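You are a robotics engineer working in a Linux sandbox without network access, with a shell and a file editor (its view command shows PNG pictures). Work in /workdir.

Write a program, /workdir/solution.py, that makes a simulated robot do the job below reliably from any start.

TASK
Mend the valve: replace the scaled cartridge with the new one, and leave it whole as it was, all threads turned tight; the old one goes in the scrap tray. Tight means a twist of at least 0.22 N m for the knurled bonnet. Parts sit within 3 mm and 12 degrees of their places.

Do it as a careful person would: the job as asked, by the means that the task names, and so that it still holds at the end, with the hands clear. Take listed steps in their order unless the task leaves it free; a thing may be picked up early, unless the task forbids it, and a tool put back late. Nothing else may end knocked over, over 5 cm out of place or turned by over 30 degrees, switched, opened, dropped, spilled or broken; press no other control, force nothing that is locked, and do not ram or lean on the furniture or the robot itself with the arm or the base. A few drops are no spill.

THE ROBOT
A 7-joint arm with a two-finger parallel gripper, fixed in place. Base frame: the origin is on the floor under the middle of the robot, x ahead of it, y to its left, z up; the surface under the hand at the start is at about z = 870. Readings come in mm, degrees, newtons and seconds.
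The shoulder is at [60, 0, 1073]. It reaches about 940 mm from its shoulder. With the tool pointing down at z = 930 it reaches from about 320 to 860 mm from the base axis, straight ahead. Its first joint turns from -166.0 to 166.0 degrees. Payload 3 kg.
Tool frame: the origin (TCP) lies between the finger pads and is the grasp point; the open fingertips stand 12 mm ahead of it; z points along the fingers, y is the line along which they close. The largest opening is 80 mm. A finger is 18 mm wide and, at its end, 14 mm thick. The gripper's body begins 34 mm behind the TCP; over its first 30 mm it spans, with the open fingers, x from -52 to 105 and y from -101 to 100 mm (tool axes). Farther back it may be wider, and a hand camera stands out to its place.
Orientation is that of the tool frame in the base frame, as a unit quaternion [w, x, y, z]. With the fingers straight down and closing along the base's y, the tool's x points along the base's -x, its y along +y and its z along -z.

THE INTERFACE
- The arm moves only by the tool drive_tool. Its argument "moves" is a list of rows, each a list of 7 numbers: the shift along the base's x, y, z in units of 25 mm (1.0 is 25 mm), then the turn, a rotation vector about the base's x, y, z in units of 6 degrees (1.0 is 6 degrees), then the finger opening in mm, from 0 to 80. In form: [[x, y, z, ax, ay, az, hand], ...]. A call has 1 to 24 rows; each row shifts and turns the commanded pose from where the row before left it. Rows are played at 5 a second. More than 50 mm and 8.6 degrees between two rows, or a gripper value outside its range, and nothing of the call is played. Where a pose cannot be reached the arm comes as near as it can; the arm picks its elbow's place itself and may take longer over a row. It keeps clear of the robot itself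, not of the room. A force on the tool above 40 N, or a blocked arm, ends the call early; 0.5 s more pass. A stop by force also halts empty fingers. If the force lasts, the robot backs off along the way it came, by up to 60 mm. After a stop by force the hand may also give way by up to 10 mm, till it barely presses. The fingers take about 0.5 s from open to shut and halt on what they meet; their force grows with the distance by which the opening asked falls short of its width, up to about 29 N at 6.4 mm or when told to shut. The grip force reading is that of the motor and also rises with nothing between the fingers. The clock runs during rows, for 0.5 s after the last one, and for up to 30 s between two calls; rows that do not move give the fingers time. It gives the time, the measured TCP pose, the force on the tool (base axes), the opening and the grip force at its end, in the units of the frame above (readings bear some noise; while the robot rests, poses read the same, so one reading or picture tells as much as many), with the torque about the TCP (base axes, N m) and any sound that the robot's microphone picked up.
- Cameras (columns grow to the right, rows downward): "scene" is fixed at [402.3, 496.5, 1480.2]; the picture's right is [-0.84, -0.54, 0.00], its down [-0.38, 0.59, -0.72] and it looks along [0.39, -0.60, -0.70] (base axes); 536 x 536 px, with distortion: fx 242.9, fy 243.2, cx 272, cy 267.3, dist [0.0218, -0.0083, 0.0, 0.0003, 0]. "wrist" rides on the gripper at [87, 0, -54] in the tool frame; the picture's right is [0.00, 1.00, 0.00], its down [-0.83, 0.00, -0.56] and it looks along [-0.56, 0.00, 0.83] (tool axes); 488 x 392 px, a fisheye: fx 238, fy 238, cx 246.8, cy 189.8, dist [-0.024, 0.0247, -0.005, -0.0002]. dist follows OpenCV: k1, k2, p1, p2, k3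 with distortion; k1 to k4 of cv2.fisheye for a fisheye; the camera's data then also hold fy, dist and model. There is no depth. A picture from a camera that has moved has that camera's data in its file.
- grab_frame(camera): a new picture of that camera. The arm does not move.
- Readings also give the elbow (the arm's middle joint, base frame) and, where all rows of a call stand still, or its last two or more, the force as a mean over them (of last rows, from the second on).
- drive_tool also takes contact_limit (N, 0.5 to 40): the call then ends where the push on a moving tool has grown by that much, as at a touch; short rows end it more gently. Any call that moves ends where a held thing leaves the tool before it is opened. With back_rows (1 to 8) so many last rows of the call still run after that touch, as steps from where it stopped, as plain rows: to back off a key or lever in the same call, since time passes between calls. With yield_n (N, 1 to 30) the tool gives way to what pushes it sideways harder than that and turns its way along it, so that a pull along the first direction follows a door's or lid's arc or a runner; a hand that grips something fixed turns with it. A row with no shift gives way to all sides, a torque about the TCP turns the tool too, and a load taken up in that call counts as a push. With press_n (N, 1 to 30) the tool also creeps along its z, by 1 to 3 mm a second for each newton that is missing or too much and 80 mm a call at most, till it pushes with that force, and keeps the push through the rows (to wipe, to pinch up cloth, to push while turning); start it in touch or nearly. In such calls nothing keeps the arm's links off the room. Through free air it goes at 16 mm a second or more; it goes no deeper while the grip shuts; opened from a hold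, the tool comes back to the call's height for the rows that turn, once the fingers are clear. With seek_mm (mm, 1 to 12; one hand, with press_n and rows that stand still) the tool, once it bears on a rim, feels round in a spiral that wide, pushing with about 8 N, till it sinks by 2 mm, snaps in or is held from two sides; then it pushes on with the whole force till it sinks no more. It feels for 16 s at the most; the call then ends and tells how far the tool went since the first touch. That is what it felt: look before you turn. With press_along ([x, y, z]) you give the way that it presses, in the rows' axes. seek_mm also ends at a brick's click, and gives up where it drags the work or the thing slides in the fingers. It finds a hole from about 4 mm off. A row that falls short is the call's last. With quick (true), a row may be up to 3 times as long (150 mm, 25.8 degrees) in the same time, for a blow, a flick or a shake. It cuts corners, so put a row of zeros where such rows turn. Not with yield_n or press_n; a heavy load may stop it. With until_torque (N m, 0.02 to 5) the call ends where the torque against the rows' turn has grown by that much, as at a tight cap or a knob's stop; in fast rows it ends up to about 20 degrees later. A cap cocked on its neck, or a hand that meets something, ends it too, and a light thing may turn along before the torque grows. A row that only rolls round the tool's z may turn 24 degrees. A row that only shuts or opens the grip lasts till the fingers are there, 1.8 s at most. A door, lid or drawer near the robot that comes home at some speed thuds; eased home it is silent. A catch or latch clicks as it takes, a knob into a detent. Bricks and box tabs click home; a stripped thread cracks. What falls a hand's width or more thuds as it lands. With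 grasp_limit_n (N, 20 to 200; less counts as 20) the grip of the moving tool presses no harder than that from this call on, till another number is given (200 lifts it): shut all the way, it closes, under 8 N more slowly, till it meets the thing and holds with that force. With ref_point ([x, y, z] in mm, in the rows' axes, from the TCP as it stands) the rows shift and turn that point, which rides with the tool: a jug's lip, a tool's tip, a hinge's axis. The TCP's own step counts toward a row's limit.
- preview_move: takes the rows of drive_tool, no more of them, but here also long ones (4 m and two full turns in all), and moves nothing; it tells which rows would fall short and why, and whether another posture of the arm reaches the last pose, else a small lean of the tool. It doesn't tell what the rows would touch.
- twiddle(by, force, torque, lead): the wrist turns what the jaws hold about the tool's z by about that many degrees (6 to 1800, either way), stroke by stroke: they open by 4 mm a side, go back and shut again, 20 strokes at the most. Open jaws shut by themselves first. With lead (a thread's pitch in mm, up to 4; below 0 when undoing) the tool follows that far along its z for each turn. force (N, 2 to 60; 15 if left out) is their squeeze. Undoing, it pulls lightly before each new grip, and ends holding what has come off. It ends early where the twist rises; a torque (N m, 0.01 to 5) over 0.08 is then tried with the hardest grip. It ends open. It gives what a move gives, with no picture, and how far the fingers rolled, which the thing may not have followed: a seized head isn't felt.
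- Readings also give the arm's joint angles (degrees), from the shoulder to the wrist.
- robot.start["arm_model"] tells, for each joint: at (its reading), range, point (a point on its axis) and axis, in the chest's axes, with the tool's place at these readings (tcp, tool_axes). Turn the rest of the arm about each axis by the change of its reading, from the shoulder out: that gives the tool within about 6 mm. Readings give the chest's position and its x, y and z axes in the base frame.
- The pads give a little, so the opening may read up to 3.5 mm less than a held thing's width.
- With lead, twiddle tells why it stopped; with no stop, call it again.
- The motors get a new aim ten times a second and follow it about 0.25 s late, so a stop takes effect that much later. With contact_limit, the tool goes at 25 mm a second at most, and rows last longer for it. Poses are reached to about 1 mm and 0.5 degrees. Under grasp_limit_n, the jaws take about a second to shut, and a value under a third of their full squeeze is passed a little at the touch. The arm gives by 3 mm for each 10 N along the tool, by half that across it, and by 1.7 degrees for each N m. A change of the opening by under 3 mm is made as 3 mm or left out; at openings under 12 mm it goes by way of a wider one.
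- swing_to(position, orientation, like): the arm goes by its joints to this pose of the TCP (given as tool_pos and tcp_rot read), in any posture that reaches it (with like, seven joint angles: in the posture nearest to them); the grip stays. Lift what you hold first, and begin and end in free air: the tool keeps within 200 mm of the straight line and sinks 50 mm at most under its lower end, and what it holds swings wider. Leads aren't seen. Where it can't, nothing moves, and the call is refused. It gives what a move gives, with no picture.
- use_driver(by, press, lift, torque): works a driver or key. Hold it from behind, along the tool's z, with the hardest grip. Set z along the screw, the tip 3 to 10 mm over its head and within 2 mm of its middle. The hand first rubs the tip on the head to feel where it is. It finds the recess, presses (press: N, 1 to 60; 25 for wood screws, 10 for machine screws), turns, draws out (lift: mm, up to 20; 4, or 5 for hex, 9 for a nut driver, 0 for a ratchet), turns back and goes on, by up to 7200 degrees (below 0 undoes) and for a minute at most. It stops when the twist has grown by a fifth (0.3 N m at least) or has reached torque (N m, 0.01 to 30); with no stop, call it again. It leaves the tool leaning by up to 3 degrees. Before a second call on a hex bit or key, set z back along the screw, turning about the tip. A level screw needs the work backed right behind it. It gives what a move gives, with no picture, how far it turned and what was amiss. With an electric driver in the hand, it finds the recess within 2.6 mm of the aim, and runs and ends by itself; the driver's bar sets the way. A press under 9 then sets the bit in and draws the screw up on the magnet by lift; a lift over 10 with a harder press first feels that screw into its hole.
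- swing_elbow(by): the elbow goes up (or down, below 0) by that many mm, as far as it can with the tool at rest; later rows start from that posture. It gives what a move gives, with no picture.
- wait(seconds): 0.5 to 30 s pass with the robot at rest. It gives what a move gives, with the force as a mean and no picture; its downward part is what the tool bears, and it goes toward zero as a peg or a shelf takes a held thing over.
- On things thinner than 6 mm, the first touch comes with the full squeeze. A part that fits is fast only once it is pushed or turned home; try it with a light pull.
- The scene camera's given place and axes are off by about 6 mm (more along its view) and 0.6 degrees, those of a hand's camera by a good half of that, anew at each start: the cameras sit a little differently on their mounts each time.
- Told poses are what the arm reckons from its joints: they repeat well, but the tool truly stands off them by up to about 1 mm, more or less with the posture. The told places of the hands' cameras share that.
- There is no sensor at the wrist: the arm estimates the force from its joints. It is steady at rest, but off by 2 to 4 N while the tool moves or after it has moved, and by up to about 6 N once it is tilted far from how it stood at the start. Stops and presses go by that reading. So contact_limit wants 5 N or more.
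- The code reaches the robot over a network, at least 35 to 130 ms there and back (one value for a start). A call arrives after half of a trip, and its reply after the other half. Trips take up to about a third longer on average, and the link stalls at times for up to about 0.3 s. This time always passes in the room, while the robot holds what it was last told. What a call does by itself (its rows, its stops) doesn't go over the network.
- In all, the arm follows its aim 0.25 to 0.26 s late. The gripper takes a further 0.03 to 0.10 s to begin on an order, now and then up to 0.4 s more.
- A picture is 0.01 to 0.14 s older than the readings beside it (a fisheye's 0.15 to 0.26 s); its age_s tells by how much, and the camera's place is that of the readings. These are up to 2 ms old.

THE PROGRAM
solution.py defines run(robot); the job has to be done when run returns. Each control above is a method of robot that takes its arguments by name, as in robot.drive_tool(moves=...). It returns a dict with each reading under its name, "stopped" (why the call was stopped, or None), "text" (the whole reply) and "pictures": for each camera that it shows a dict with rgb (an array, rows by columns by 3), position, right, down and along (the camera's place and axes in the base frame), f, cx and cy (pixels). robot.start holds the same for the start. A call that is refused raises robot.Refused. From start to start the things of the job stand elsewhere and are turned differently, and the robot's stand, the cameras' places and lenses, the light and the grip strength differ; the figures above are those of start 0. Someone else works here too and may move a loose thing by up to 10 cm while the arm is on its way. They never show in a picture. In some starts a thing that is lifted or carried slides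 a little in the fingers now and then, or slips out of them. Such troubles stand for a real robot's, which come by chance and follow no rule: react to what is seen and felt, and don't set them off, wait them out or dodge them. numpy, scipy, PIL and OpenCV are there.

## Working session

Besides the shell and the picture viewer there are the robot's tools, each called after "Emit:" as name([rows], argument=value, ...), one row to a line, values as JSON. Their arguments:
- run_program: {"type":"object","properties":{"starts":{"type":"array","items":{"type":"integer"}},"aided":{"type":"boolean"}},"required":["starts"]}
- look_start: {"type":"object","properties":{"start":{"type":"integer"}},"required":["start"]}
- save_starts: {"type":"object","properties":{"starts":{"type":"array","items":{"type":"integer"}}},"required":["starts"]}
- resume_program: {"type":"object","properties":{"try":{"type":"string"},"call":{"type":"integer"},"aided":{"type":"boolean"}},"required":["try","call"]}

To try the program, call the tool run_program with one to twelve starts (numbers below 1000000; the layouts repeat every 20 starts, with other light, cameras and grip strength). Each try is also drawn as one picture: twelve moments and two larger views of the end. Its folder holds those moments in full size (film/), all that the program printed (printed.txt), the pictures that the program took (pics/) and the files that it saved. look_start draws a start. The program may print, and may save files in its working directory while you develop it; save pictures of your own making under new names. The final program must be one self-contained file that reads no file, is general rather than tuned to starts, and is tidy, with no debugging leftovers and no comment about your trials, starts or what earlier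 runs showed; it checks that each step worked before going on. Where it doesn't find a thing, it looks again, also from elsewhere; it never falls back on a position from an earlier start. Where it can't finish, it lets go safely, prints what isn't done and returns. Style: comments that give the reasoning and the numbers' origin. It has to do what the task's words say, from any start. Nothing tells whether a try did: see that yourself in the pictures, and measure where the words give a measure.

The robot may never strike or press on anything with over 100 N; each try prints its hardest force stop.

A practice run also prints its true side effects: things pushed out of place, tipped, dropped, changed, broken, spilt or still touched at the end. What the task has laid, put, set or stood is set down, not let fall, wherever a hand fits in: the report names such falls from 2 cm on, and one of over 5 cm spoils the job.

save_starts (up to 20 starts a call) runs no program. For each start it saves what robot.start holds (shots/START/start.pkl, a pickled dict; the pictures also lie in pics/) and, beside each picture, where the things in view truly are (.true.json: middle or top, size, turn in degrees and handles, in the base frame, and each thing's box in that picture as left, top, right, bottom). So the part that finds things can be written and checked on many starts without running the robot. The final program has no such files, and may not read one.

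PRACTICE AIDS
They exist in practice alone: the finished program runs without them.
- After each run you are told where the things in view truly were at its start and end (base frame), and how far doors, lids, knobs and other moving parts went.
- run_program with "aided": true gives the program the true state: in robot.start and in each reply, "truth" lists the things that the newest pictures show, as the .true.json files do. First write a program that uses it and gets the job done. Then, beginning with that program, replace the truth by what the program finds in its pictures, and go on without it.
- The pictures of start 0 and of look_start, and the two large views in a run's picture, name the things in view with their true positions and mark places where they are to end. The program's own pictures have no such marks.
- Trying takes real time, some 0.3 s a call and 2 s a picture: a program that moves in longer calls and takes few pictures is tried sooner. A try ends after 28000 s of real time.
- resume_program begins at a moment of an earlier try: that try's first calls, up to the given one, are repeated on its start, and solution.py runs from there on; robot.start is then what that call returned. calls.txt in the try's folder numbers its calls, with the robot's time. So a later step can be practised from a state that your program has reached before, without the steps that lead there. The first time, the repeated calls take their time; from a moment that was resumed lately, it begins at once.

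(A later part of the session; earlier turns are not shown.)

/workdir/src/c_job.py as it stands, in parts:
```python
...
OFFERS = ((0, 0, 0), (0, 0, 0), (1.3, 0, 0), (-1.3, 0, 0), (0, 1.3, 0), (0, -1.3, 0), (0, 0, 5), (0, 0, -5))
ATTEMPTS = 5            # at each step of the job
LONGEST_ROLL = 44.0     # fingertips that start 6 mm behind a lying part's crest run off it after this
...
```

Emit:
run_program(starts=[250,251,252,253,254,255,256,257,258,259])

```text
start 250: the program ran to its end; ended at 649 s after 395 calls; force stops 0; side effects: none; picture: runs/048_start250/film.png
truly, at the start (base frame, mm): new cartridge middle [509.0, 347.0, 900.0], turned -10.0 degrees; knurled bonnet middle [605.0, 225.0, 973.0], turned -90.0 degrees; scaled cartridge middle [604.0, 225.0, 972.0], turned -90.0 degrees; tray top [530.0, 459.0, 874.0], turned -78.0 degrees
truly, at the end (base frame, mm): new cartridge middle [604.0, 226.0, 972.0], turned -92.0 degrees; knurled bonnet middle [605.0, 225.0, 973.0], turned -91.0 degrees; scaled cartridge middle [529.0, 460.0, 892.0], turned 30.0 degrees; tray top [530.0, 459.0, 874.0], turned -78.0 degrees; shower valve middle [605.0, 225.0, 920.0], turned -90.0 degrees; canvas drop cloth middle [717.0, 445.0, 891.0], its own corners [[694.0, 453.0, 872.0], [772.0, 321.0, 871.0], [711.0, 395.0, 928.0], [612.0, 581.0, 872.0]], 17% lying open; scrap tray middle [530.0, 459.0, 881.0], turned -78.0 degrees; stone sample middle [520.0, 70.0, 878.0], turned -96.0 degrees; flood light head middle [758.0, -94.0, 1023.0], turned to 0.0 degrees (shut 0.0, open 60.0)
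truly, parts that move: flood light head turns from 0 (shut) to 60 (open) degrees: 0 at the start, 0 to 0 on the way, 0 at the end; island cabinet drawer slides from 0 (shut) to 400 (open) mm: 0 at the start, 0 to 0 on the way, 0 at the end; drawer cabinet drawer slides from 0 (shut) to 400 (open) mm: 0 at the start, 0 to 0 on the way, 0 at the end
Trouble: the part slipped out of the fingers.
Trouble: the bonnet has moved.
The bonnet is tight, at 0.70 N m.
The valve is mended.

start 251: the program ran to its end; ended at 381 s after 263 calls; force stops 0; side effects: none; picture: runs/048_start251/film.png
truly, at the start (base frame, mm): new cartridge middle [418.0, 328.0, 900.0], turned 47.0 degrees; knurled bonnet middle [505.0, 225.0, 973.0], turned -90.0 degrees; scaled cartridge middle [504.0, 225.0, 972.0], turned -90.0 degrees; tray top [421.0, 474.0, 874.0], turned -87.0 degrees; scrap tray middle [421.0, 474.0, 881.0], turned -87.0 degrees
truly, at the end (base frame, mm): new cartridge middle [504.0, 226.0, 972.0], turned -90.0 degrees; knurled bonnet middle [505.0, 226.0, 973.0], turned -89.0 degrees; scaled cartridge middle [418.0, 474.0, 904.0], turned -90.0 degrees; tray top [421.0, 474.0, 874.0], turned -87.0 degrees; shower valve middle [505.0, 226.0, 920.0], turned -90.0 degrees; canvas drop cloth middle [617.0, 445.0, 891.0], its own corners [[594.0, 453.0, 872.0], [672.0, 321.0, 871.0], [611.0, 395.0, 928.0], [512.0, 581.0, 872.0]], 17% lying open; stone sample middle [420.0, 70.0, 878.0], turned -96.0 degrees; scrap tray middle [421.0, 474.0, 881.0], turned -87.0 degrees; flood light head middle [658.0, -94.0, 1023.0], turned to 0.0 degrees (shut 0.0, open 60.0); shower valve leaflet middle [812.0, 444.0, 1003.0], turned -89.0 degrees
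truly, parts that move: flood light head turns from 0 (shut) to 60 (open) degrees: 0 at the start, 0 to 0 on the way, 0 at the end; island cabinet drawer slides from 0 (shut) to 400 (open) mm: 0 at the start, 0 to 0 on the way, 0 at the end; drawer cabinet drawer slides from 0 (shut) to 400 (open) mm: 0 at the start, 0 to 0 on the way, 0 at the end
The bonnet is tight, at 0.61 N m.
The valve is mended.

start 252: the program ran to its end; ended at 349 s after 265 calls; force stops 0; side effects: none; picture: runs/048_start252/film.png
truly, at the start (base frame, mm): new cartridge middle [450.0, 257.0, 900.0], turned -66.0 degrees; knurled bonnet middle [605.0, 125.0, 973.0], turned -90.0 degrees; scaled cartridge middle [604.0, 125.0, 972.0], turned -90.0 degrees; tray top [558.0, 311.0, 874.0], turned -93.0 degrees; scrap tray middle [558.0, 311.0, 881.0], turned -93.0 degrees; canvas drop cloth middle [717.0, 345.0, 891.0], its own corners [[695.0, 353.0, 872.0], [773.0, 221.0, 871.0], [711.0, 294.0, 928.0], [612.0, 481.0, 872.0]], 17% lying open; shower valve middle [605.0, 125.0, 920.0], turned -90.0 degrees
truly, at the end (base frame, mm): new cartridge middle [604.0, 126.0, 972.0], turned -89.0 degrees; knurled bonnet middle [605.0, 126.0, 973.0], turned -90.0 degrees; scaled cartridge middle [557.0, 310.0, 904.0], turned -90.0 degrees; tray top [558.0, 311.0, 874.0], turned -93.0 degrees; shower valve middle [605.0, 126.0, 920.0], turned -90.0 degrees; scrap tray middle [558.0, 311.0, 881.0], turned -93.0 degrees; canvas drop cloth middle [717.0, 345.0, 891.0], its own corners [[695.0, 353.0, 872.0], [773.0, 221.0, 871.0], [711.0, 294.0, 928.0], [612.0, 481.0, 872.0]], 17% lying open; stone sample middle [520.0, -31.0, 878.0], turned -96.0 degrees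; flood light head middle [758.0, -195.0, 1023.0], turned to 0.0 degrees (shut 0.0, open 60.0)
truly, parts that move: flood light head turns from 0 (shut) to 60 (open) degrees: 0 at the start, 0 to 0 on the way, 0 at the end; island cabinet drawer slides from 0 (shut) to 400 (open) mm: 0 at the start, 0 to 0 on the way, 0 at the end; drawer cabinet drawer slides from 0 (shut) to 400 (open) mm: 0 at the start, 0 to 0 on the way, 0 at the end; flood light switch turns from 0 (shut) to 50 (open) degrees: -0 at the start, -0 to -0 on the way, -0 at the end
The bonnet is tight, at 0.67 N m.
The valve is mended.

start 253: the program ran to its end; ended at 342 s after 260 calls; force stops 0; side effects: none; picture: runs/048_start253/film.png
truly, at the start (base frame, mm): new cartridge middle [519.0, 241.0, 900.0], turned -103.0 degrees; knurled bonnet middle [605.0, 125.0, 973.0], turned -90.0 degrees; scaled cartridge middle [604.0, 125.0, 972.0], turned -90.0 degrees; tray top [502.0, 380.0, 874.0], turned -89.0 degrees; stone sample middle [520.0, -31.0, 878.0], turned -96.0 degrees; shower valve middle [605.0, 125.0, 920.0], turned -90.0 degrees; stone sample middle [521.0, -162.0, 878.0], turned -90.0 degrees; flood light head middle [758.0, -195.0, 1023.0], turned to 0.0 degrees (shut 0.0, open 60.0)
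truly, at the end (base frame, mm): new cartridge middle [604.0, 125.0, 972.0], turned -90.0 degrees; knurled bonnet middle [605.0, 125.0, 973.0], turned -89.0 degrees; scaled cartridge middle [501.0, 380.0, 904.0], turned -90.0 degrees; tray top [502.0, 380.0, 874.0], turned -89.0 degrees; shower valve middle [605.0, 125.0, 920.0], turned -90.0 degrees; canvas drop cloth middle [717.0, 345.0, 891.0], its own corners [[695.0, 353.0, 872.0], [773.0, 221.0, 871.0], [711.0, 294.0, 928.0], [612.0, 481.0, 872.0]], 17% lying open; stone sample middle [520.0, -31.0, 878.0], turned -96.0 degrees; scrap tray middle [502.0, 380.0, 881.0], turned -89.0 degrees; flood light head middle [758.0, -195.0, 1023.0], turned to 0.0 degrees (shut 0.0, open 60.0); shower valve leaflet middle [940.0, 321.0, 1003.0], turned -93.0 degrees
truly, parts that move: flood light head turns from 0 (shut) to 60 (open) degrees: 0 at the start, 0 to 0 on the way, 0 at the end; island cabinet drawer slides from 0 (shut) to 400 (open) mm: 0 at the start, 0 to 0 on the way, 0 at the end; drawer cabinet drawer slides from 0 (shut) to 400 (open) mm: 0 at the start, 0 to 0 on the way, 0 at the end
The bonnet is tight, at 0.39 N m.
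The valve is mended.

start 254: the program ran to its end; ended at 595 s after 410 calls; force stops 0; side effects: none; picture: runs/048_start254/film.png
truly, at the start (base frame, mm): new cartridge middle [455.0, 262.0, 900.0], turned -157.0 degrees; knurled bonnet middle [555.0, 175.0, 973.0], turned -90.0 degrees; scaled cartridge middle [554.0, 175.0, 972.0], turned -90.0 degrees; tray top [465.0, 422.0, 874.0], turned -99.0 degrees; scrap tray middle [465.0, 422.0, 881.0], turned -99.0 degrees
truly, at the end (base frame, mm): new cartridge middle [555.0, 176.0, 972.0], turned -94.0 degrees; knurled bonnet middle [556.0, 176.0, 973.0], turned -104.0 degrees; scaled cartridge middle [464.0, 422.0, 904.0], turned -90.0 degrees; tray top [465.0, 422.0, 874.0], turned -99.0 degrees; shower valve middle [556.0, 176.0, 920.0], turned -90.0 degrees; canvas drop cloth middle [667.0, 395.0, 891.0], its own corners [[644.0, 403.0, 872.0], [722.0, 271.0, 871.0], [661.0, 345.0, 928.0], [562.0, 531.0, 872.0]], 17% lying open; stone sample middle [470.0, 20.0, 878.0], turned -96.0 degrees; scrap tray middle [465.0, 422.0, 881.0], turned -99.0 degrees; flood light head middle [708.0, -144.0, 1023.0], turned to 0.0 degrees (shut 0.0, open 60.0); shower valve leaflet middle [895.0, 351.0, 1003.0], turned -85.0 degrees
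truly, parts that move: flood light head turns from 0 (shut) to 60 (open) degrees: 0 at the start, 0 to 0 on the way, 0 at the end; island cabinet drawer slides from 0 (shut) to 400 (open) mm: 0 at the start, 0 to 0 on the way, 0 at the end; drawer cabinet drawer slides from 0 (shut) to 400 (open) mm: 0 at the start, 0 to 0 on the way, 0 at the end; flood light switch turns from 0 (shut) to 50 (open) degrees: -0 at the start, -0 to -0 on the way, -0 at the end
Trouble: the part slipped out of the fingers.
Trouble: the part slipped out of the fingers.
Trouble: the part slipped out of the fingers.
Trouble: the part slipped out of the fingers.
The bonnet is tight, at 0.59 N m.
The valve is mended.

start 255: the program ran to its end; ended at 412 s after 280 calls; force stops 0; side effects: none; picture: runs/048_start255/film.png
truly, at the start (base frame, mm): new cartridge middle [468.0, 419.0, 900.0], turned -94.0 degrees; knurled bonnet middle [605.0, 275.0, 973.0], turned -90.0 degrees; scaled cartridge middle [603.0, 275.0, 972.0], turned -90.0 degrees; tray top [580.0, 423.0, 874.0], turned -123.0 degrees
truly, at the end (base frame, mm): new cartridge middle [603.0, 276.0, 972.0], turned -92.0 degrees; knurled bonnet middle [605.0, 276.0, 973.0], turned -90.0 degrees; scaled cartridge middle [577.0, 422.0, 904.0], turned -90.0 degrees; tray top [580.0, 423.0, 874.0], turned -123.0 degrees; shower valve middle [605.0, 276.0, 920.0], turned -90.0 degrees; scrap tray middle [580.0, 423.0, 881.0], turned -123.0 degrees; canvas drop cloth middle [717.0, 495.0, 891.0], its own corners [[694.0, 503.0, 872.0], [772.0, 371.0, 871.0], [711.0, 445.0, 928.0], [612.0, 631.0, 872.0]], 17% lying open; stone sample middle [520.0, 120.0, 878.0], turned -96.0 degrees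; flood light head middle [758.0, -44.0, 1023.0], turned to 0.0 degrees (shut 0.0, open 60.0); shower valve leaflet middle [939.0, 444.0, 1003.0], turned -86.0 degrees
truly, parts that move: flood light head turns from 0 (shut) to 60 (open) degrees: 0 at the start, 0 to 0 on the way, 0 at the end; island cabinet drawer slides from 0 (shut) to 400 (open) mm: 0 at the start, 0 to 0 on the way, 0 at the end; drawer cabinet drawer slides from 0 (shut) to 400 (open) mm: 0 at the start, 0 to 0 on the way, 0 at the end
The bonnet is tight, at 0.69 N m.
The valve is mended.

start 256: the program ran to its end; ended at 365 s after 267 calls; force stops 0; side effects: none; picture: runs/048_start256/film.png
truly, at the start (base frame, mm): new cartridge middle [403.0, 337.0, 900.0], turned -95.0 degrees; knurled bonnet middle [555.0, 175.0, 973.0], turned -90.0 degrees; scaled cartridge middle [554.0, 175.0, 972.0], turned -90.0 degrees; tray top [505.0, 371.0, 874.0], turned -89.0 degrees; flood light head middle [708.0, -144.0, 1023.0], turned to 0.0 degrees (shut 0.0, open 60.0); stone sample middle [470.0, 20.0, 878.0], turned -96.0 degrees; shower valve middle [555.0, 175.0, 920.0], turned -90.0 degrees; stone sample middle [471.0, -112.0, 878.0], turned -90.0 degrees; flood light middle [758.0, -186.0, 955.0], turned -130.0 degrees
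truly, at the end (base frame, mm): new cartridge middle [554.0, 179.0, 972.0], turned -92.0 degrees; knurled bonnet middle [555.0, 179.0, 973.0], turned -89.0 degrees; scaled cartridge middle [504.0, 371.0, 904.0], turned -90.0 degrees; tray top [505.0, 371.0, 874.0], turned -89.0 degrees; shower valve middle [555.0, 179.0, 920.0], turned -91.0 degrees; scrap tray middle [505.0, 371.0, 881.0], turned -89.0 degrees; canvas drop cloth middle [667.0, 395.0, 891.0], its own corners [[644.0, 403.0, 872.0], [722.0, 271.0, 871.0], [661.0, 345.0, 928.0], [562.0, 531.0, 872.0]], 17% lying open; stone sample middle [470.0, 20.0, 878.0], turned -96.0 degrees; flood light head middle [708.0, -144.0, 1023.0], turned to 0.0 degrees (shut 0.0, open 60.0)
truly, parts that move: flood light head turns from 0 (shut) to 60 (open) degrees: 0 at the start, 0 to 0 on the way, 0 at the end; island cabinet drawer slides from 0 (shut) to 400 (open) mm: 0 at the start, 0 to 0 on the way, 0 at the end; drawer cabinet drawer slides from 0 (shut) to 400 (open) mm: 0 at the start, 0 to 0 on the way, 0 at the end
The bonnet is tight, at 0.44 N m.
The valve is mended.

start 257: the program ran to its end; ended at 417 s after 278 calls; force stops 0; side effects: none; picture: runs/048_start257/film.png
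truly, at the start (base frame, mm): new cartridge middle [455.0, 311.0, 900.0], turned -81.0 degrees; knurled bonnet middle [555.0, 225.0, 973.0], turned -90.0 degrees; scaled cartridge middle [554.0, 225.0, 972.0], turned -90.0 degrees; tray top [552.0, 361.0, 874.0], turned -88.0 degrees; stone sample middle [470.0, 69.0, 878.0], turned -96.0 degrees; shower valve middle [555.0, 225.0, 920.0], turned -90.0 degrees; scrap tray middle [552.0, 361.0, 881.0], turned -88.0 degrees; stone sample middle [471.0, -62.0, 878.0], turned -90.0 degrees
truly, at the end (base frame, mm): new cartridge middle [553.0, 225.0, 972.0], turned -90.0 degrees; knurled bonnet middle [555.0, 225.0, 973.0], turned -87.0 degrees; scaled cartridge middle [551.0, 360.0, 904.0], turned -120.0 degrees; tray top [552.0, 361.0, 874.0], turned -88.0 degrees; shower valve middle [555.0, 225.0, 920.0], turned -90.0 degrees; scrap tray middle [552.0, 361.0, 881.0], turned -88.0 degrees; canvas drop cloth middle [667.0, 445.0, 891.0], its own corners [[645.0, 453.0, 872.0], [723.0, 321.0, 871.0], [661.0, 394.0, 928.0], [562.0, 581.0, 872.0]], 17% lying open; stone sample middle [470.0, 69.0, 878.0], turned -96.0 degrees; shower valve leaflet middle [865.0, 378.0, 1003.0], turned -91.0 degrees; flood light head middle [708.0, -95.0, 1023.0], turned to 0.0 degrees (shut 0.0, open 60.0)
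truly, parts that move: flood light head turns from 0 (shut) to 60 (open) degrees: 0 at the start, 0 to 0 on the way, 0 at the end; island cabinet drawer slides from 0 (shut) to 400 (open) mm: 0 at the start, 0 to 0 on the way, 0 at the end; drawer cabinet drawer slides from 0 (shut) to 400 (open) mm: 0 at the start, 0 to 0 on the way, 0 at the end
The bonnet is tight, at 0.47 N m.
The valve is mended.

start 258: the program ran to its end; ended at 442 s after 315 calls; force stops 0; side effects: none; picture: runs/048_start258/film.png
truly, at the start (base frame, mm): new cartridge middle [654.0, 309.0, 900.0], turned -55.0 degrees; knurled bonnet middle [655.0, 125.0, 973.0], turned -90.0 degrees; scaled cartridge middle [654.0, 125.0, 972.0], turned -90.0 degrees; tray top [558.0, 405.0, 874.0], turned -85.0 degrees; scrap tray middle [558.0, 405.0, 881.0], turned -85.0 degrees; shower valve middle [655.0, 125.0, 920.0], turned -90.0 degrees; stone sample middle [570.0, -30.0, 878.0], turned -96.0 degrees
truly, at the end (base frame, mm): new cartridge middle [654.0, 125.0, 972.0], turned -90.0 degrees; knurled bonnet middle [655.0, 125.0, 973.0], turned -88.0 degrees; scaled cartridge middle [557.0, 404.0, 904.0], turned -91.0 degrees; tray top [558.0, 405.0, 874.0], turned -85.0 degrees; shower valve middle [655.0, 125.0, 920.0], turned -90.0 degrees; canvas drop cloth middle [767.0, 345.0, 891.0], its own corners [[744.0, 353.0, 872.0], [822.0, 221.0, 871.0], [761.0, 295.0, 928.0], [662.0, 481.0, 872.0]], 17% lying open; stone sample middle [570.0, -30.0, 878.0], turned -96.0 degrees; scrap tray middle [558.0, 405.0, 881.0], turned -85.0 degrees; flood light head middle [808.0, -194.0, 1023.0], turned to 0.0 degrees (shut 0.0, open 60.0); shower valve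 leaflet middle [981.0, 324.0, 1003.0], turned -83.0 degrees
truly, parts that move: flood light head turns from 0 (shut) to 60 (open) degrees: 0 at the start, 0 to 0 on the way, 0 at the end; island cabinet drawer slides from 0 (shut) to 400 (open) mm: 0 at the start, 0 to 0 on the way, 0 at the end; drawer cabinet drawer slides from 0 (shut) to 400 (open) mm: 0 at the start, 0 to 0 on the way, 0 at the end; flood light switch turns from 0 (shut) to 50 (open) degrees: -0 at the start, -0 to -0 on the way, -0 at the end
Trouble: the part slipped out of the fingers.
The bonnet is tight, at 0.71 N m.
The valve is mended.

start 259: the program ran to its end; ended at 432 s after 299 calls; force stops 0; side effects: none; picture: runs/048_start259/film.png
truly, at the start (base frame, mm): new cartridge middle [567.0, 228.0, 900.0], turned -169.0 degrees; knurled bonnet middle [655.0, 125.0, 973.0], turned -90.0 degrees; scaled cartridge middle [654.0, 125.0, 972.0], turned -90.0 degrees; tray top [575.0, 390.0, 874.0], turned -79.0 degrees; stone sample middle [570.0, -31.0, 878.0], turned -96.0 degrees; shower valve middle [655.0, 125.0, 920.0], turned -90.0 degrees; stone sample middle [571.0, -162.0, 878.0], turned -90.0 degrees
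truly, at the end (base frame, mm): new cartridge middle [653.0, 126.0, 972.0], turned -90.0 degrees; knurled bonnet middle [654.0, 125.0, 973.0], turned -92.0 degrees; scaled cartridge middle [573.0, 390.0, 904.0], turned -90.0 degrees; tray top [575.0, 390.0, 874.0], turned -79.0 degrees; shower valve middle [654.0, 125.0, 920.0], turned -90.0 degrees; canvas drop cloth middle [767.0, 345.0, 891.0], its own corners [[745.0, 353.0, 872.0], [823.0, 221.0, 871.0], [761.0, 294.0, 928.0], [662.0, 481.0, 872.0]], 17% lying open; stone sample middle [570.0, -31.0, 878.0], turned -96.0 degrees; scrap tray middle [575.0, 390.0, 881.0], turned -79.0 degrees; flood light head middle [808.0, -195.0, 1023.0], turned to 0.0 degrees (shut 0.0, open 60.0); shower valve leaflet middle [986.0, 305.0, 1003.0], turned -91.0 degrees
truly, parts that move: flood light head turns from 0 (shut) to 60 (open) degrees: 0 at the start, 0 to 0 on the way, 0 at the end; island cabinet drawer slides from 0 (shut) to 400 (open) mm: 0 at the start, 0 to 0 on the way, 0 at the end; drawer cabinet drawer slides from 0 (shut) to 400 (open) mm: 0 at the start, 0 to 0 on the way, 0 at the end
Trouble: the bonnet has moved.
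The bonnet is tight, at 0.36 N m.
The valve is mended.
```

```bash
cd /workdir && for s in 250 254 258; do echo == $s; grep -n -i -E "left the|leaves|slip|thud|lost" runs/048_start$s/calls.txt | cut -c1-220 | head; done; head -5 runs/048_start254/calls.txt | cut -c1-250; cat /tmp/sheet.py
```

```text
== 250
== 254
== 258
1 1.0 s drive_tool
2 4.0 s drive_tool
3 4.0 s grab_frame
4 5.4 s drive_tool
5 5.5 s grab_frame
import sys, glob, cv2, numpy as np, os
s = sys.argv[1]
fs = sorted(f for f in glob.glob(f'runs/{s}/pics/*wrist*.png'))
print(s, len(fs))
ims = []
for f in fs[7:]:
    im = cv2.resize(cv2.imread(f), (183, 147), interpolation=cv2.INTER_AREA)
    cv2.putText(im, os.path.basename(f)[:3], (2, 12), 0, 0.45, (0, 255, 255), 1)
    ims.append(im)
while len(ims) % 8: ims.append(np.zeros_like(ims[0]))
cv2.imwrite(f'/tmp/sheet_{s}.png', np.vstack([np.hstack(ims[i:i+8]) for i in range(0, len(ims), 8)]))
```

```bash
cd /workdir && for s in 250 254 258; do python3 /tmp/sheet.py 048_start$s; done
```

```text
048_start250 64
048_start254 66
048_start258 47
```

View /tmp/sheet_048_start254.png

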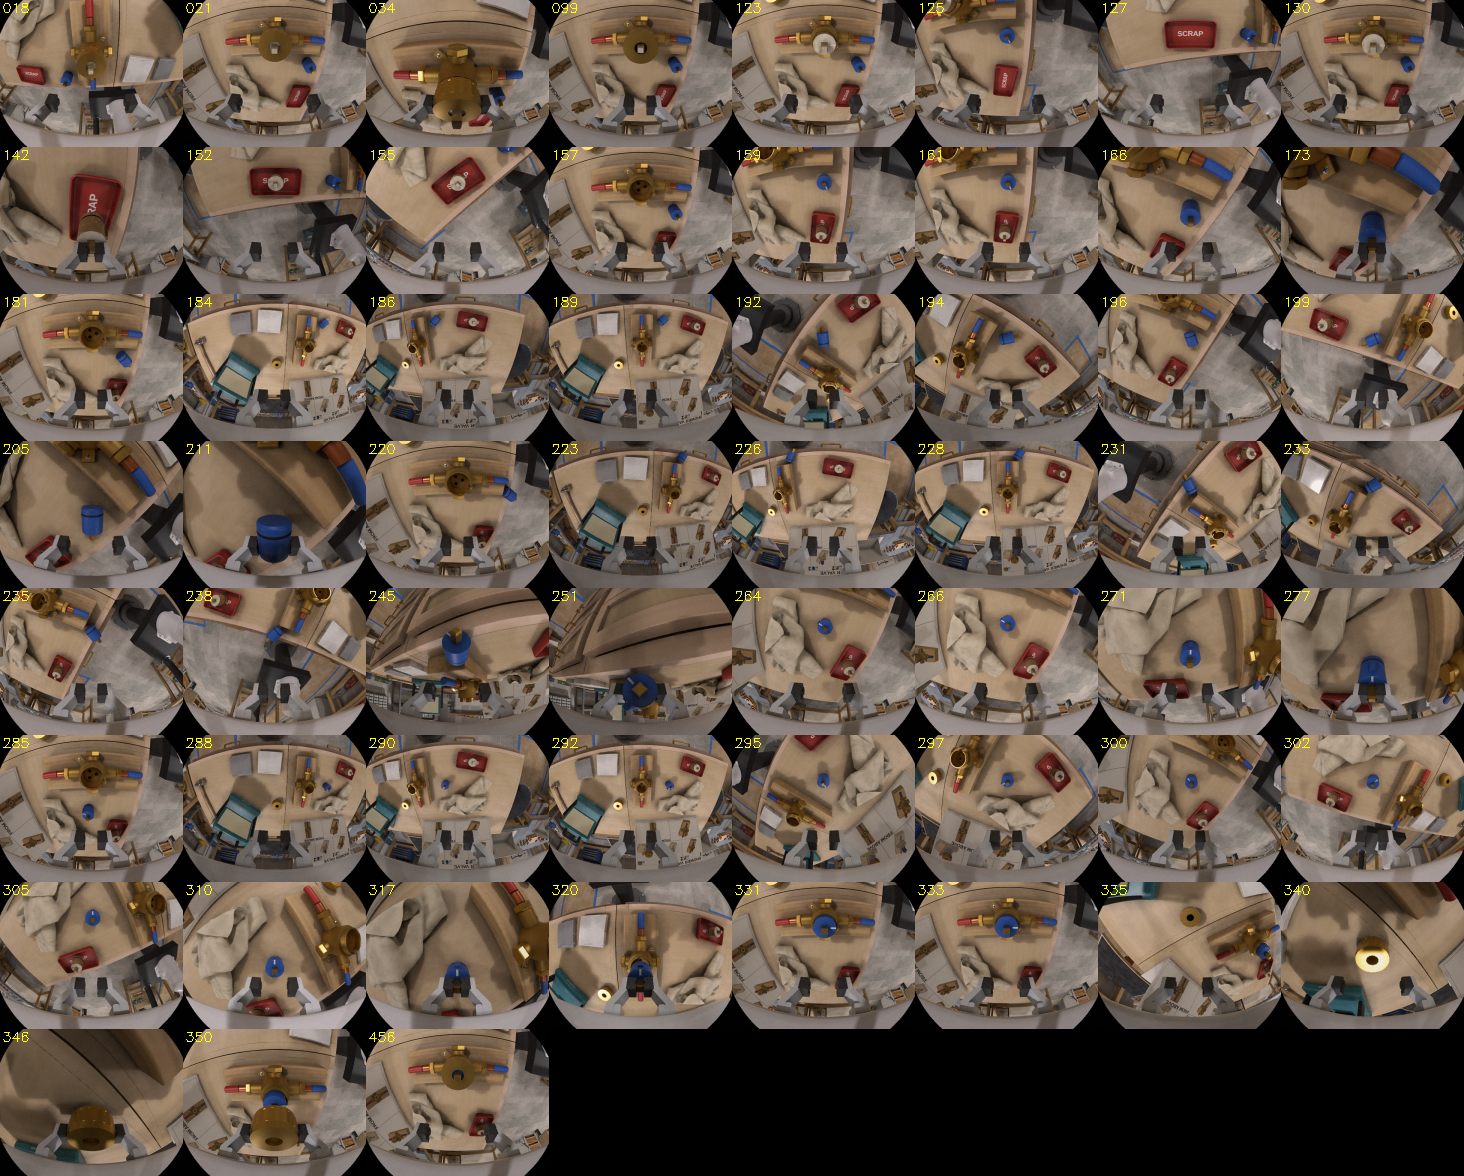

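```bash
cd /workdir && sed -i 's/^ATTEMPTS = 5            # at each step of the job/ATTEMPTS = 8            # at each step of the job: a part may slip several times over/' src/c_job.py && ./mk.sh final && cp solution.py final_v5.py && rm -rf src_v7 && cp -r src src_v7 && diff final_v4.py final_v5.py; grep -n -E "open\(|pickle|truth|import " solution.py | grep -v "arm.open\|def open"
```

```text
786c786
< ATTEMPTS = 5            # at each step of the job
---
> ATTEMPTS = 8            # at each step of the job: a part may slip several times over
12:from collections import namedtuple
13:from contextlib import suppress
14:from itertools import islice
16:import cv2
17:import numpy as np
18:from scipy import ndimage
19:from scipy.optimize import least_squares
20:from scipy.spatial.transform import Rotation
```

Emit:
run_program(starts=[260,261,262,263,264,265,266,267,268,269])

```text
start 260: the program ran to its end; ended at 348 s after 264 calls; force stops 0; side effects: none; picture: runs/049_start260/film.png
truly, at the start (base frame, mm): new cartridge middle [543.0, 295.0, 900.0], turned -101.0 degrees; knurled bonnet middle [655.0, 175.0, 973.0], turned -90.0 degrees; scaled cartridge middle [654.0, 175.0, 972.0], turned -90.0 degrees; tray top [659.0, 311.0, 874.0], turned -108.0 degrees; stone sample middle [571.0, -112.0, 878.0], turned -90.0 degrees; flood light head middle [808.0, -144.0, 1023.0], turned to 0.0 degrees (shut 0.0, open 60.0); stone sample middle [570.0, 20.0, 878.0], turned -96.0 degrees
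truly, at the end (base frame, mm): new cartridge middle [654.0, 175.0, 972.0], turned -90.0 degrees; knurled bonnet middle [655.0, 175.0, 973.0], turned -86.0 degrees; scaled cartridge middle [657.0, 310.0, 904.0], turned -119.0 degrees; tray top [659.0, 311.0, 874.0], turned -108.0 degrees; shower valve middle [655.0, 175.0, 920.0], turned -90.0 degrees; scrap tray middle [659.0, 311.0, 881.0], turned -108.0 degrees; canvas drop cloth middle [767.0, 395.0, 891.0], its own corners [[744.0, 403.0, 872.0], [822.0, 271.0, 871.0], [761.0, 345.0, 928.0], [662.0, 531.0, 872.0]], 17% lying open; stone sample middle [570.0, 20.0, 878.0], turned -96.0 degrees; flood light head middle [808.0, -144.0, 1023.0], turned to 0.0 degrees (shut 0.0, open 60.0); shower valve leaflet middle [973.0, 401.0, 1003.0], turned -92.0 degrees
truly, parts that move: flood light head turns from 0 (shut) to 60 (open) degrees: 0 at the start, 0 to 0 on the way, 0 at the end; island cabinet drawer slides from 0 (shut) to 400 (open) mm: 0 at the start, 0 to 0 on the way, 0 at the end; drawer cabinet drawer slides from 0 (shut) to 400 (open) mm: 0 at the start, 0 to 0 on the way, 0 at the end; flood light switch turns from 0 (shut) to 50 (open) degrees: -0 at the start, -0 to -0 on the way, -0 at the end
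The bonnet is tight, at 0.59 N m.
The valve is mended.

start 261: the program ran to its end; ended at 346 s after 272 calls; force stops 0; side effects: none; picture: runs/049_start261/film.png
truly, at the start (base frame, mm): new cartridge middle [628.0, 366.0, 900.0], turned -61.0 degrees; knurled bonnet middle [605.0, 175.0, 973.0], turned -90.0 degrees; scaled cartridge middle [604.0, 175.0, 972.0], turned -90.0 degrees; tray top [504.0, 424.0, 874.0], turned -82.0 degrees; shower valve middle [605.0, 175.0, 920.0], turned -90.0 degrees; scrap tray middle [504.0, 424.0, 881.0], turned -82.0 degrees; stone sample middle [520.0, 20.0, 878.0], turned -96.0 degrees; canvas drop cloth middle [717.0, 395.0, 891.0], its own corners [[694.0, 403.0, 872.0], [772.0, 271.0, 871.0], [711.0, 345.0, 928.0], [612.0, 531.0, 872.0]], 17% lying open
truly, at the end (base frame, mm): new cartridge middle [603.0, 175.0, 972.0], turned -91.0 degrees; knurled bonnet middle [604.0, 174.0, 973.0], turned -101.0 degrees; scaled cartridge middle [502.0, 424.0, 904.0], turned -90.0 degrees; tray top [504.0, 424.0, 874.0], turned -82.0 degrees; shower valve middle [604.0, 174.0, 920.0], turned -90.0 degrees; canvas drop cloth middle [717.0, 395.0, 891.0], its own corners [[694.0, 403.0, 872.0], [772.0, 271.0, 871.0], [713.0, 348.0, 930.0], [612.0, 531.0, 872.0]], 17% lying open; stone sample middle [520.0, 20.0, 878.0], turned -96.0 degrees; scrap tray middle [504.0, 424.0, 881.0], turned -82.0 degrees; flood light head middle [758.0, -144.0, 1023.0], turned to 0.0 degrees (shut 0.0, open 60.0)
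truly, parts that move: flood light head turns from 0 (shut) to 60 (open) degrees: 0 at the start, 0 to 0 on the way, 0 at the end; island cabinet drawer slides from 0 (shut) to 400 (open) mm: 0 at the start, 0 to 0 on the way, 0 at the end; drawer cabinet drawer slides from 0 (shut) to 400 (open) mm: 0 at the start, 0 to 0 on the way, 0 at the end
The bonnet is tight, at 0.61 N m.
The valve is mended.

start 262: the program ran to its end; ended at 340 s after 262 calls; force stops 0; side effects: none; picture: runs/049_start262/film.png
truly, at the start (base frame, mm): new cartridge middle [530.0, 326.0, 900.0], turned 5.0 degrees; knurled bonnet middle [605.0, 225.0, 973.0], turned -90.0 degrees; scaled cartridge middle [604.0, 225.0, 972.0], turned -90.0 degrees; tray top [508.0, 466.0, 874.0], turned -84.0 degrees; stone sample middle [520.0, 69.0, 878.0], turned -96.0 degrees; stone sample middle [521.0, -62.0, 878.0], turned -90.0 degrees; flood light head middle [758.0, -95.0, 1023.0], turned to 0.0 degrees (shut 0.0, open 60.0); shower valve middle [605.0, 225.0, 920.0], turned -90.0 degrees
truly, at the end (base frame, mm): new cartridge middle [603.0, 225.0, 972.0], turned -90.0 degrees; knurled bonnet middle [605.0, 226.0, 973.0], turned -90.0 degrees; scaled cartridge middle [507.0, 465.0, 904.0], turned -90.0 degrees; tray top [508.0, 466.0, 874.0], turned -84.0 degrees; shower valve middle [605.0, 226.0, 920.0], turned -91.0 degrees; canvas drop cloth middle [717.0, 445.0, 891.0], its own corners [[695.0, 453.0, 872.0], [773.0, 321.0, 871.0], [711.0, 394.0, 928.0], [612.0, 581.0, 872.0]], 17% lying open; stone sample middle [520.0, 69.0, 878.0], turned -96.0 degrees; scrap tray middle [508.0, 466.0, 881.0], turned -84.0 degrees; flood light head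 middle [758.0, -95.0, 1023.0], turned to 0.0 degrees (shut 0.0, open 60.0); shower valve leaflet middle [938.0, 405.0, 1003.0], turned -93.0 degrees
truly, parts that move: flood light head turns from 0 (shut) to 60 (open) degrees: 0 at the start, 0 to 0 on the way, 0 at the end; island cabinet drawer slides from 0 (shut) to 400 (open) mm: 0 at the start, 0 to 0 on the way, 0 at the end; drawer cabinet drawer slides from 0 (shut) to 400 (open) mm: 0 at the start, 0 to 0 on the way, 0 at the end
The bonnet is tight, at 0.57 N m.
The valve is mended.

start 263: the program ran to its end; ended at 413 s after 300 calls; force stops 0; side effects: none; picture: runs/049_start263/film.png
truly, at the start (base frame, mm): new cartridge middle [475.0, 367.0, 900.0], turned 118.0 degrees; knurled bonnet middle [605.0, 225.0, 973.0], turned -90.0 degrees; scaled cartridge middle [604.0, 225.0, 972.0], turned -90.0 degrees; tray top [502.0, 505.0, 874.0], turned -84.0 degrees; stone sample middle [520.0, 69.0, 878.0], turned -96.0 degrees; shower valve middle [605.0, 225.0, 920.0], turned -90.0 degrees; stone sample middle [521.0, -62.0, 878.0], turned -90.0 degrees
truly, at the end (base frame, mm): new cartridge middle [603.0, 226.0, 972.0], turned -90.0 degrees; knurled bonnet middle [605.0, 226.0, 973.0], turned -89.0 degrees; scaled cartridge middle [500.0, 505.0, 904.0], turned -90.0 degrees; tray top [502.0, 505.0, 874.0], turned -84.0 degrees; shower valve middle [605.0, 226.0, 920.0], turned -90.0 degrees; canvas drop cloth middle [717.0, 445.0, 891.0], its own corners [[695.0, 453.0, 872.0], [773.0, 321.0, 871.0], [711.0, 394.0, 928.0], [612.0, 581.0, 872.0]], 17% lying open; stone sample middle [520.0, 69.0, 878.0], turned -96.0 degrees; scrap tray middle [502.0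, 505.0, 881.0], turned -84.0 degrees; shower valve leaflet middle [927.0, 409.0, 1003.0], turned -88.0 degrees; flood light head middle [758.0, -95.0, 1023.0], turned to 0.0 degrees (shut 0.0, open 60.0)
truly, parts that move: flood light head turns from 0 (shut) to 60 (open) degrees: 0 at the start, 0 to 0 on the way, 0 at the end; island cabinet drawer slides from 0 (shut) to 400 (open) mm: 0 at the start, 0 to 0 on the way, 0 at the end; drawer cabinet drawer slides from 0 (shut) to 400 (open) mm: 0 at the start, 0 to 0 on the way, 0 at the end
Trouble: the new cartridge has moved.
The bonnet is tight, at 0.55 N m.
The valve is mended.

start 264: the program ran to its end; ended at 356 s after 260 calls; force stops 0; side effects: none; picture: runs/049_start264/film.png
truly, at the start (base frame, mm): new cartridge middle [609.0, 330.0, 900.0], turned -98.0 degrees; knurled bonnet middle [655.0, 225.0, 973.0], turned -90.0 degrees; scaled cartridge middle [654.0, 225.0, 972.0], turned -90.0 degrees; tray top [545.0, 439.0, 874.0], turned -91.0 degrees; stone sample middle [571.0, -62.0, 878.0], turned -90.0 degrees; flood light head middle [808.0, -94.0, 1023.0], turned to 0.0 degrees (shut 0.0, open 60.0); stone sample middle [570.0, 70.0, 878.0], turned -96.0 degrees
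truly, at the end (base frame, mm): new cartridge middle [653.0, 225.0, 972.0], turned -89.0 degrees; knurled bonnet middle [655.0, 226.0, 973.0], turned -85.0 degrees; scaled cartridge middle [544.0, 439.0, 904.0], turned -90.0 degrees; tray top [545.0, 439.0, 874.0], turned -91.0 degrees; shower valve middle [655.0, 226.0, 920.0], turned -90.0 degrees; canvas drop cloth middle [767.0, 445.0, 891.0], its own corners [[744.0, 453.0, 872.0], [822.0, 321.0, 871.0], [761.0, 395.0, 928.0], [662.0, 581.0, 872.0]], 17% lying open; scrap tray middle [545.0, 439.0, 881.0], turned -91.0 degrees; stone sample middle [570.0, 70.0, 878.0], turned -96.0 degrees; flood light head middle [808.0, -94.0, 1023.0], turned to 0.0 degrees (shut 0.0, open 60.0)
truly, parts that move: flood light head turns from 0 (shut) to 60 (open) degrees: 0 at the start, 0 to 0 on the way, 0 at the end; island cabinet drawer slides from 0 (shut) to 400 (open) mm: 0 at the start, 0 to 0 on the way, 0 at the end; drawer cabinet drawer slides from 0 (shut) to 400 (open) mm: 0 at the start, 0 to 0 on the way, 0 at the end
The bonnet is tight, at 0.46 N m.
The valve is mended.

start 265: the program ran to its end; ended at 387 s after 292 calls; force stops 0; side effects: none; picture: runs/049_start265/film.png
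truly, at the start (base frame, mm): new cartridge middle [531.0, 319.0, 900.0], turned -159.0 degrees; knurled bonnet middle [605.0, 225.0, 973.0], turned -90.0 degrees; scaled cartridge middle [604.0, 225.0, 972.0], turned -90.0 degrees; tray top [520.0, 462.0, 874.0], turned -112.0 degrees; scrap tray middle [520.0, 462.0, 881.0], turned -112.0 degrees
truly, at the end (base frame, mm): new cartridge middle [603.0, 226.0, 972.0], turned -91.0 degrees; knurled bonnet middle [605.0, 226.0, 973.0], turned -88.0 degrees; scaled cartridge middle [518.0, 461.0, 904.0], turned -90.0 degrees; tray top [520.0, 462.0, 874.0], turned -112.0 degrees; shower valve middle [605.0, 226.0, 920.0], turned -90.0 degrees; canvas drop cloth middle [717.0, 445.0, 891.0], its own corners [[694.0, 453.0, 872.0], [772.0, 321.0, 871.0], [711.0, 395.0, 928.0], [612.0, 581.0, 872.0]], 17% lying open; stone sample middle [520.0, 70.0, 878.0], turned -96.0 degrees; scrap tray middle [520.0, 462.0, 881.0], turned -112.0 degrees; flood light head middle [758.0, -94.0, 1023.0], turned to 0.0 degrees (shut 0.0, open 60.0); shower valve leaflet middle [934.0, 434.0, 1003.0], turned -83.0 degrees
truly, parts that move: flood light head turns from 0 (shut) to 60 (open) degrees: 0 at the start, 0 to 0 on the way, 0 at the end; island cabinet drawer slides from 0 (shut) to 400 (open) mm: 0 at the start, 0 to 0 on the way, 0 at the end; drawer cabinet drawer slides from 0 (shut) to 400 (open) mm: 0 at the start, 0 to 0 on the way, 0 at the end
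Trouble: the new cartridge has moved.
The bonnet is tight, at 0.61 N m.
The valve is mended.

start 266: the program ran to its end; ended at 330 s after 259 calls; force stops 0; side effects: none; picture: runs/049_start266/film.png
truly, at the start (base frame, mm): new cartridge middle [687.0, 312.0, 900.0], turned 139.0 degrees; knurled bonnet middle [705.0, 225.0, 973.0], turned -90.0 degrees; scaled cartridge middle [704.0, 225.0, 972.0], turned -90.0 degrees; tray top [621.0, 493.0, 874.0], turned -106.0 degrees; scrap tray middle [621.0, 493.0, 881.0], turned -106.0 degrees
truly, at the end (base frame, mm): new cartridge middle [703.0, 226.0, 972.0], turned -91.0 degrees; knurled bonnet middle [704.0, 225.0, 973.0], turned -88.0 degrees; scaled cartridge middle [619.0, 494.0, 904.0], turned -90.0 degrees; tray top [621.0, 493.0, 874.0], turned -106.0 degrees; shower valve middle [704.0, 225.0, 920.0], turned -90.0 degrees; stone sample middle [620.0, 69.0, 878.0], turned -96.0 degrees; canvas drop cloth middle [817.0, 445.0, 891.0], its own corners [[795.0, 453.0, 872.0], [873.0, 321.0, 871.0], [811.0, 394.0, 928.0], [712.0, 581.0, 872.0]], 17% lying open; scrap tray middle [621.0, 493.0, 881.0], turned -106.0 degrees; shower valve leaflet middle [1003.0, 420.0, 1003.0], turned -89.0 degrees; flood light head middle [858.0, -95.0, 1023.0], turned to 0.0 degrees (shut 0.0, open 60.0)
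truly, parts that move: flood light head turns from 0 (shut) to 60 (open) degrees: 0 at the start, 0 to 0 on the way, 0 at the end; island cabinet drawer slides from 0 (shut) to 400 (open) mm: 0 at the start, 0 to 0 on the way, 0 at the end; drawer cabinet drawer slides from 0 (shut) to 400 (open) mm: 0 at the start, 0 to 0 on the way, 0 at the end
The bonnet is tight, at 0.58 N m.
The valve is mended.

start 267: the program ran to its end; ended at 395 s after 292 calls; force stops 0; side effects: none; picture: runs/049_start267/film.png
truly, at the start (base frame, mm): new cartridge middle [501.0, 280.0, 900.0], turned -85.0 degrees; knurled bonnet middle [605.0, 175.0, 973.0], turned -90.0 degrees; scaled cartridge middle [604.0, 175.0, 972.0], turned -90.0 degrees; tray top [496.0, 404.0, 874.0], turned -92.0 degrees; scrap tray middle [496.0, 404.0, 881.0], turned -92.0 degrees
truly, at the end (base frame, mm): new cartridge middle [603.0, 178.0, 972.0], turned -91.0 degrees; knurled bonnet middle [605.0, 177.0, 973.0], turned -84.0 degrees; scaled cartridge middle [494.0, 403.0, 904.0], turned -90.0 degrees; tray top [496.0, 404.0, 874.0], turned -92.0 degrees; shower valve middle [605.0, 177.0, 920.0], turned -90.0 degrees; canvas drop cloth middle [717.0, 395.0, 891.0], its own corners [[695.0, 403.0, 872.0], [773.0, 271.0, 871.0], [711.0, 344.0, 928.0], [612.0, 531.0, 872.0]], 17% lying open; stone sample middle [520.0, 19.0, 878.0], turned -96.0 degrees; scrap tray middle [496.0, 404.0, 881.0], turned -92.0 degrees; shower valve leaflet middle [902.0, 396.0, 1003.0], turned -91.0 degrees; flood light head middle [758.0, -145.0, 1023.0], turned to 0.0 degrees (shut 0.0, open 60.0)
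truly, parts that move: flood light head turns from 0 (shut) to 60 (open) degrees: 0 at the start, 0 to 0 on the way, 0 at the end; island cabinet drawer slides from 0 (shut) to 400 (open) mm: 0 at the start, 0 to 0 on the way, 0 at the end; drawer cabinet drawer slides from 0 (shut) to 400 (open) mm: 0 at the start, 0 to 0 on the way, 0 at the end
The bonnet is tight, at 0.57 N m.
The valve is mended.

start 268: the program ran to its end; ended at 340 s after 266 calls; force stops 0; side effects: none; picture: runs/049_start268/film.png
truly, at the start (base frame, mm): new cartridge middle [466.0, 183.0, 900.0], turned -112.0 degrees; knurled bonnet middle [605.0, 75.0, 973.0], turned -90.0 degrees; scaled cartridge middle [604.0, 75.0, 972.0], turned -90.0 degrees; tray top [516.0, 293.0, 874.0], turned -99.0 degrees; stone sample middle [520.0, -80.0, 878.0], turned -96.0 degrees; shower valve middle [605.0, 75.0, 920.0], turned -90.0 degrees; scrap tray middle [516.0, 293.0, 881.0], turned -99.0 degrees; stone sample middle [521.0, -212.0, 878.0], turned -90.0 degrees
truly, at the end (base frame, mm): new cartridge middle [604.0, 76.0, 972.0], turned -88.0 degrees; knurled bonnet middle [605.0, 77.0, 973.0], turned -97.0 degrees; scaled cartridge middle [516.0, 293.0, 904.0], turned -105.0 degrees; tray top [516.0, 293.0, 874.0], turned -99.0 degrees; shower valve middle [605.0, 77.0, 920.0], turned -90.0 degrees; canvas drop cloth middle [717.0, 295.0, 891.0], its own corners [[694.0, 303.0, 872.0], [772.0, 171.0, 871.0], [711.0, 245.0, 928.0], [612.0, 431.0, 872.0]], 17% lying open; scrap tray middle [516.0, 293.0, 881.0], turned -99.0 degrees; stone sample middle [520.0, -80.0, 878.0], turned -96.0 degrees; flood light head middle [758.0, -244.0, 1023.0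], turned to 0.0 degrees (shut 0.0, open 60.0)
truly, parts that move: flood light head turns from 0 (shut) to 60 (open) degrees: 0 at the start, 0 to 0 on the way, 0 at the end; island cabinet drawer slides from 0 (shut) to 400 (open) mm: 0 at the start, 0 to 0 on the way, 0 at the end; drawer cabinet drawer slides from 0 (shut) to 400 (open) mm: 0 at the start, 0 to 0 on the way, 0 at the end; flood light switch turns from 0 (shut) to 50 (open) degrees: -0 at the start, -0 to -0 on the way, -0 at the end
The bonnet is tight, at 0.86 N m.
The valve is mended.

start 269: the program ran to its end; ended at 390 s after 305 calls; force stops 0; side effects: none; picture: runs/049_start269/film.png
truly, at the start (base frame, mm): new cartridge middle [461.0, 286.0, 900.0], turned 35.0 degrees; knurled bonnet middle [555.0, 175.0, 973.0], turned -90.0 degrees; scaled cartridge middle [554.0, 175.0, 972.0], turned -90.0 degrees; tray top [471.0, 421.0, 874.0], turned -82.0 degrees; scrap tray middle [471.0, 421.0, 881.0], turned -82.0 degrees; shower valve middle [555.0, 175.0, 920.0], turned -90.0 degrees
truly, at the end (base frame, mm): new cartridge middle [553.0, 176.0, 972.0], turned -91.0 degrees; knurled bonnet middle [554.0, 176.0, 973.0], turned -95.0 degrees; scaled cartridge middle [468.0, 421.0, 904.0], turned -90.0 degrees; tray top [471.0, 421.0, 874.0], turned -82.0 degrees; shower valve middle [554.0, 176.0, 920.0], turned -91.0 degrees; canvas drop cloth middle [667.0, 395.0, 891.0], its own corners [[644.0, 403.0, 872.0], [722.0, 271.0, 871.0], [661.0, 345.0, 928.0], [562.0, 531.0, 872.0]], 17% lying open; stone sample middle [470.0, 20.0, 878.0], turned -96.0 degrees; scrap tray middle [471.0, 421.0, 881.0], turned -82.0 degrees; shower valve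 leaflet middle [880.0, 361.0, 1003.0], turned -84.0 degrees; flood light head middle [708.0, -144.0, 1023.0], turned to 0.0 degrees (shut 0.0, open 60.0)
truly, parts that move: flood light head turns from 0 (shut) to 60 (open) degrees: 0 at the start, 0 to 0 on the way, 0 at the end; island cabinet drawer slides from 0 (shut) to 400 (open) mm: 0 at the start, 0 to 0 on the way, 0 at the end; drawer cabinet drawer slides from 0 (shut) to 400 (open) mm: 0 at the start, 0 to 0 on the way, 0 at the end; flood light switch turns from 0 (shut) to 50 (open) degrees: -0 at the start, -0 to -0 on the way, -0 at the end
Trouble: the part slipped out of the fingers.
The bonnet is tight, at 0.74 N m.
The valve is mended.
```

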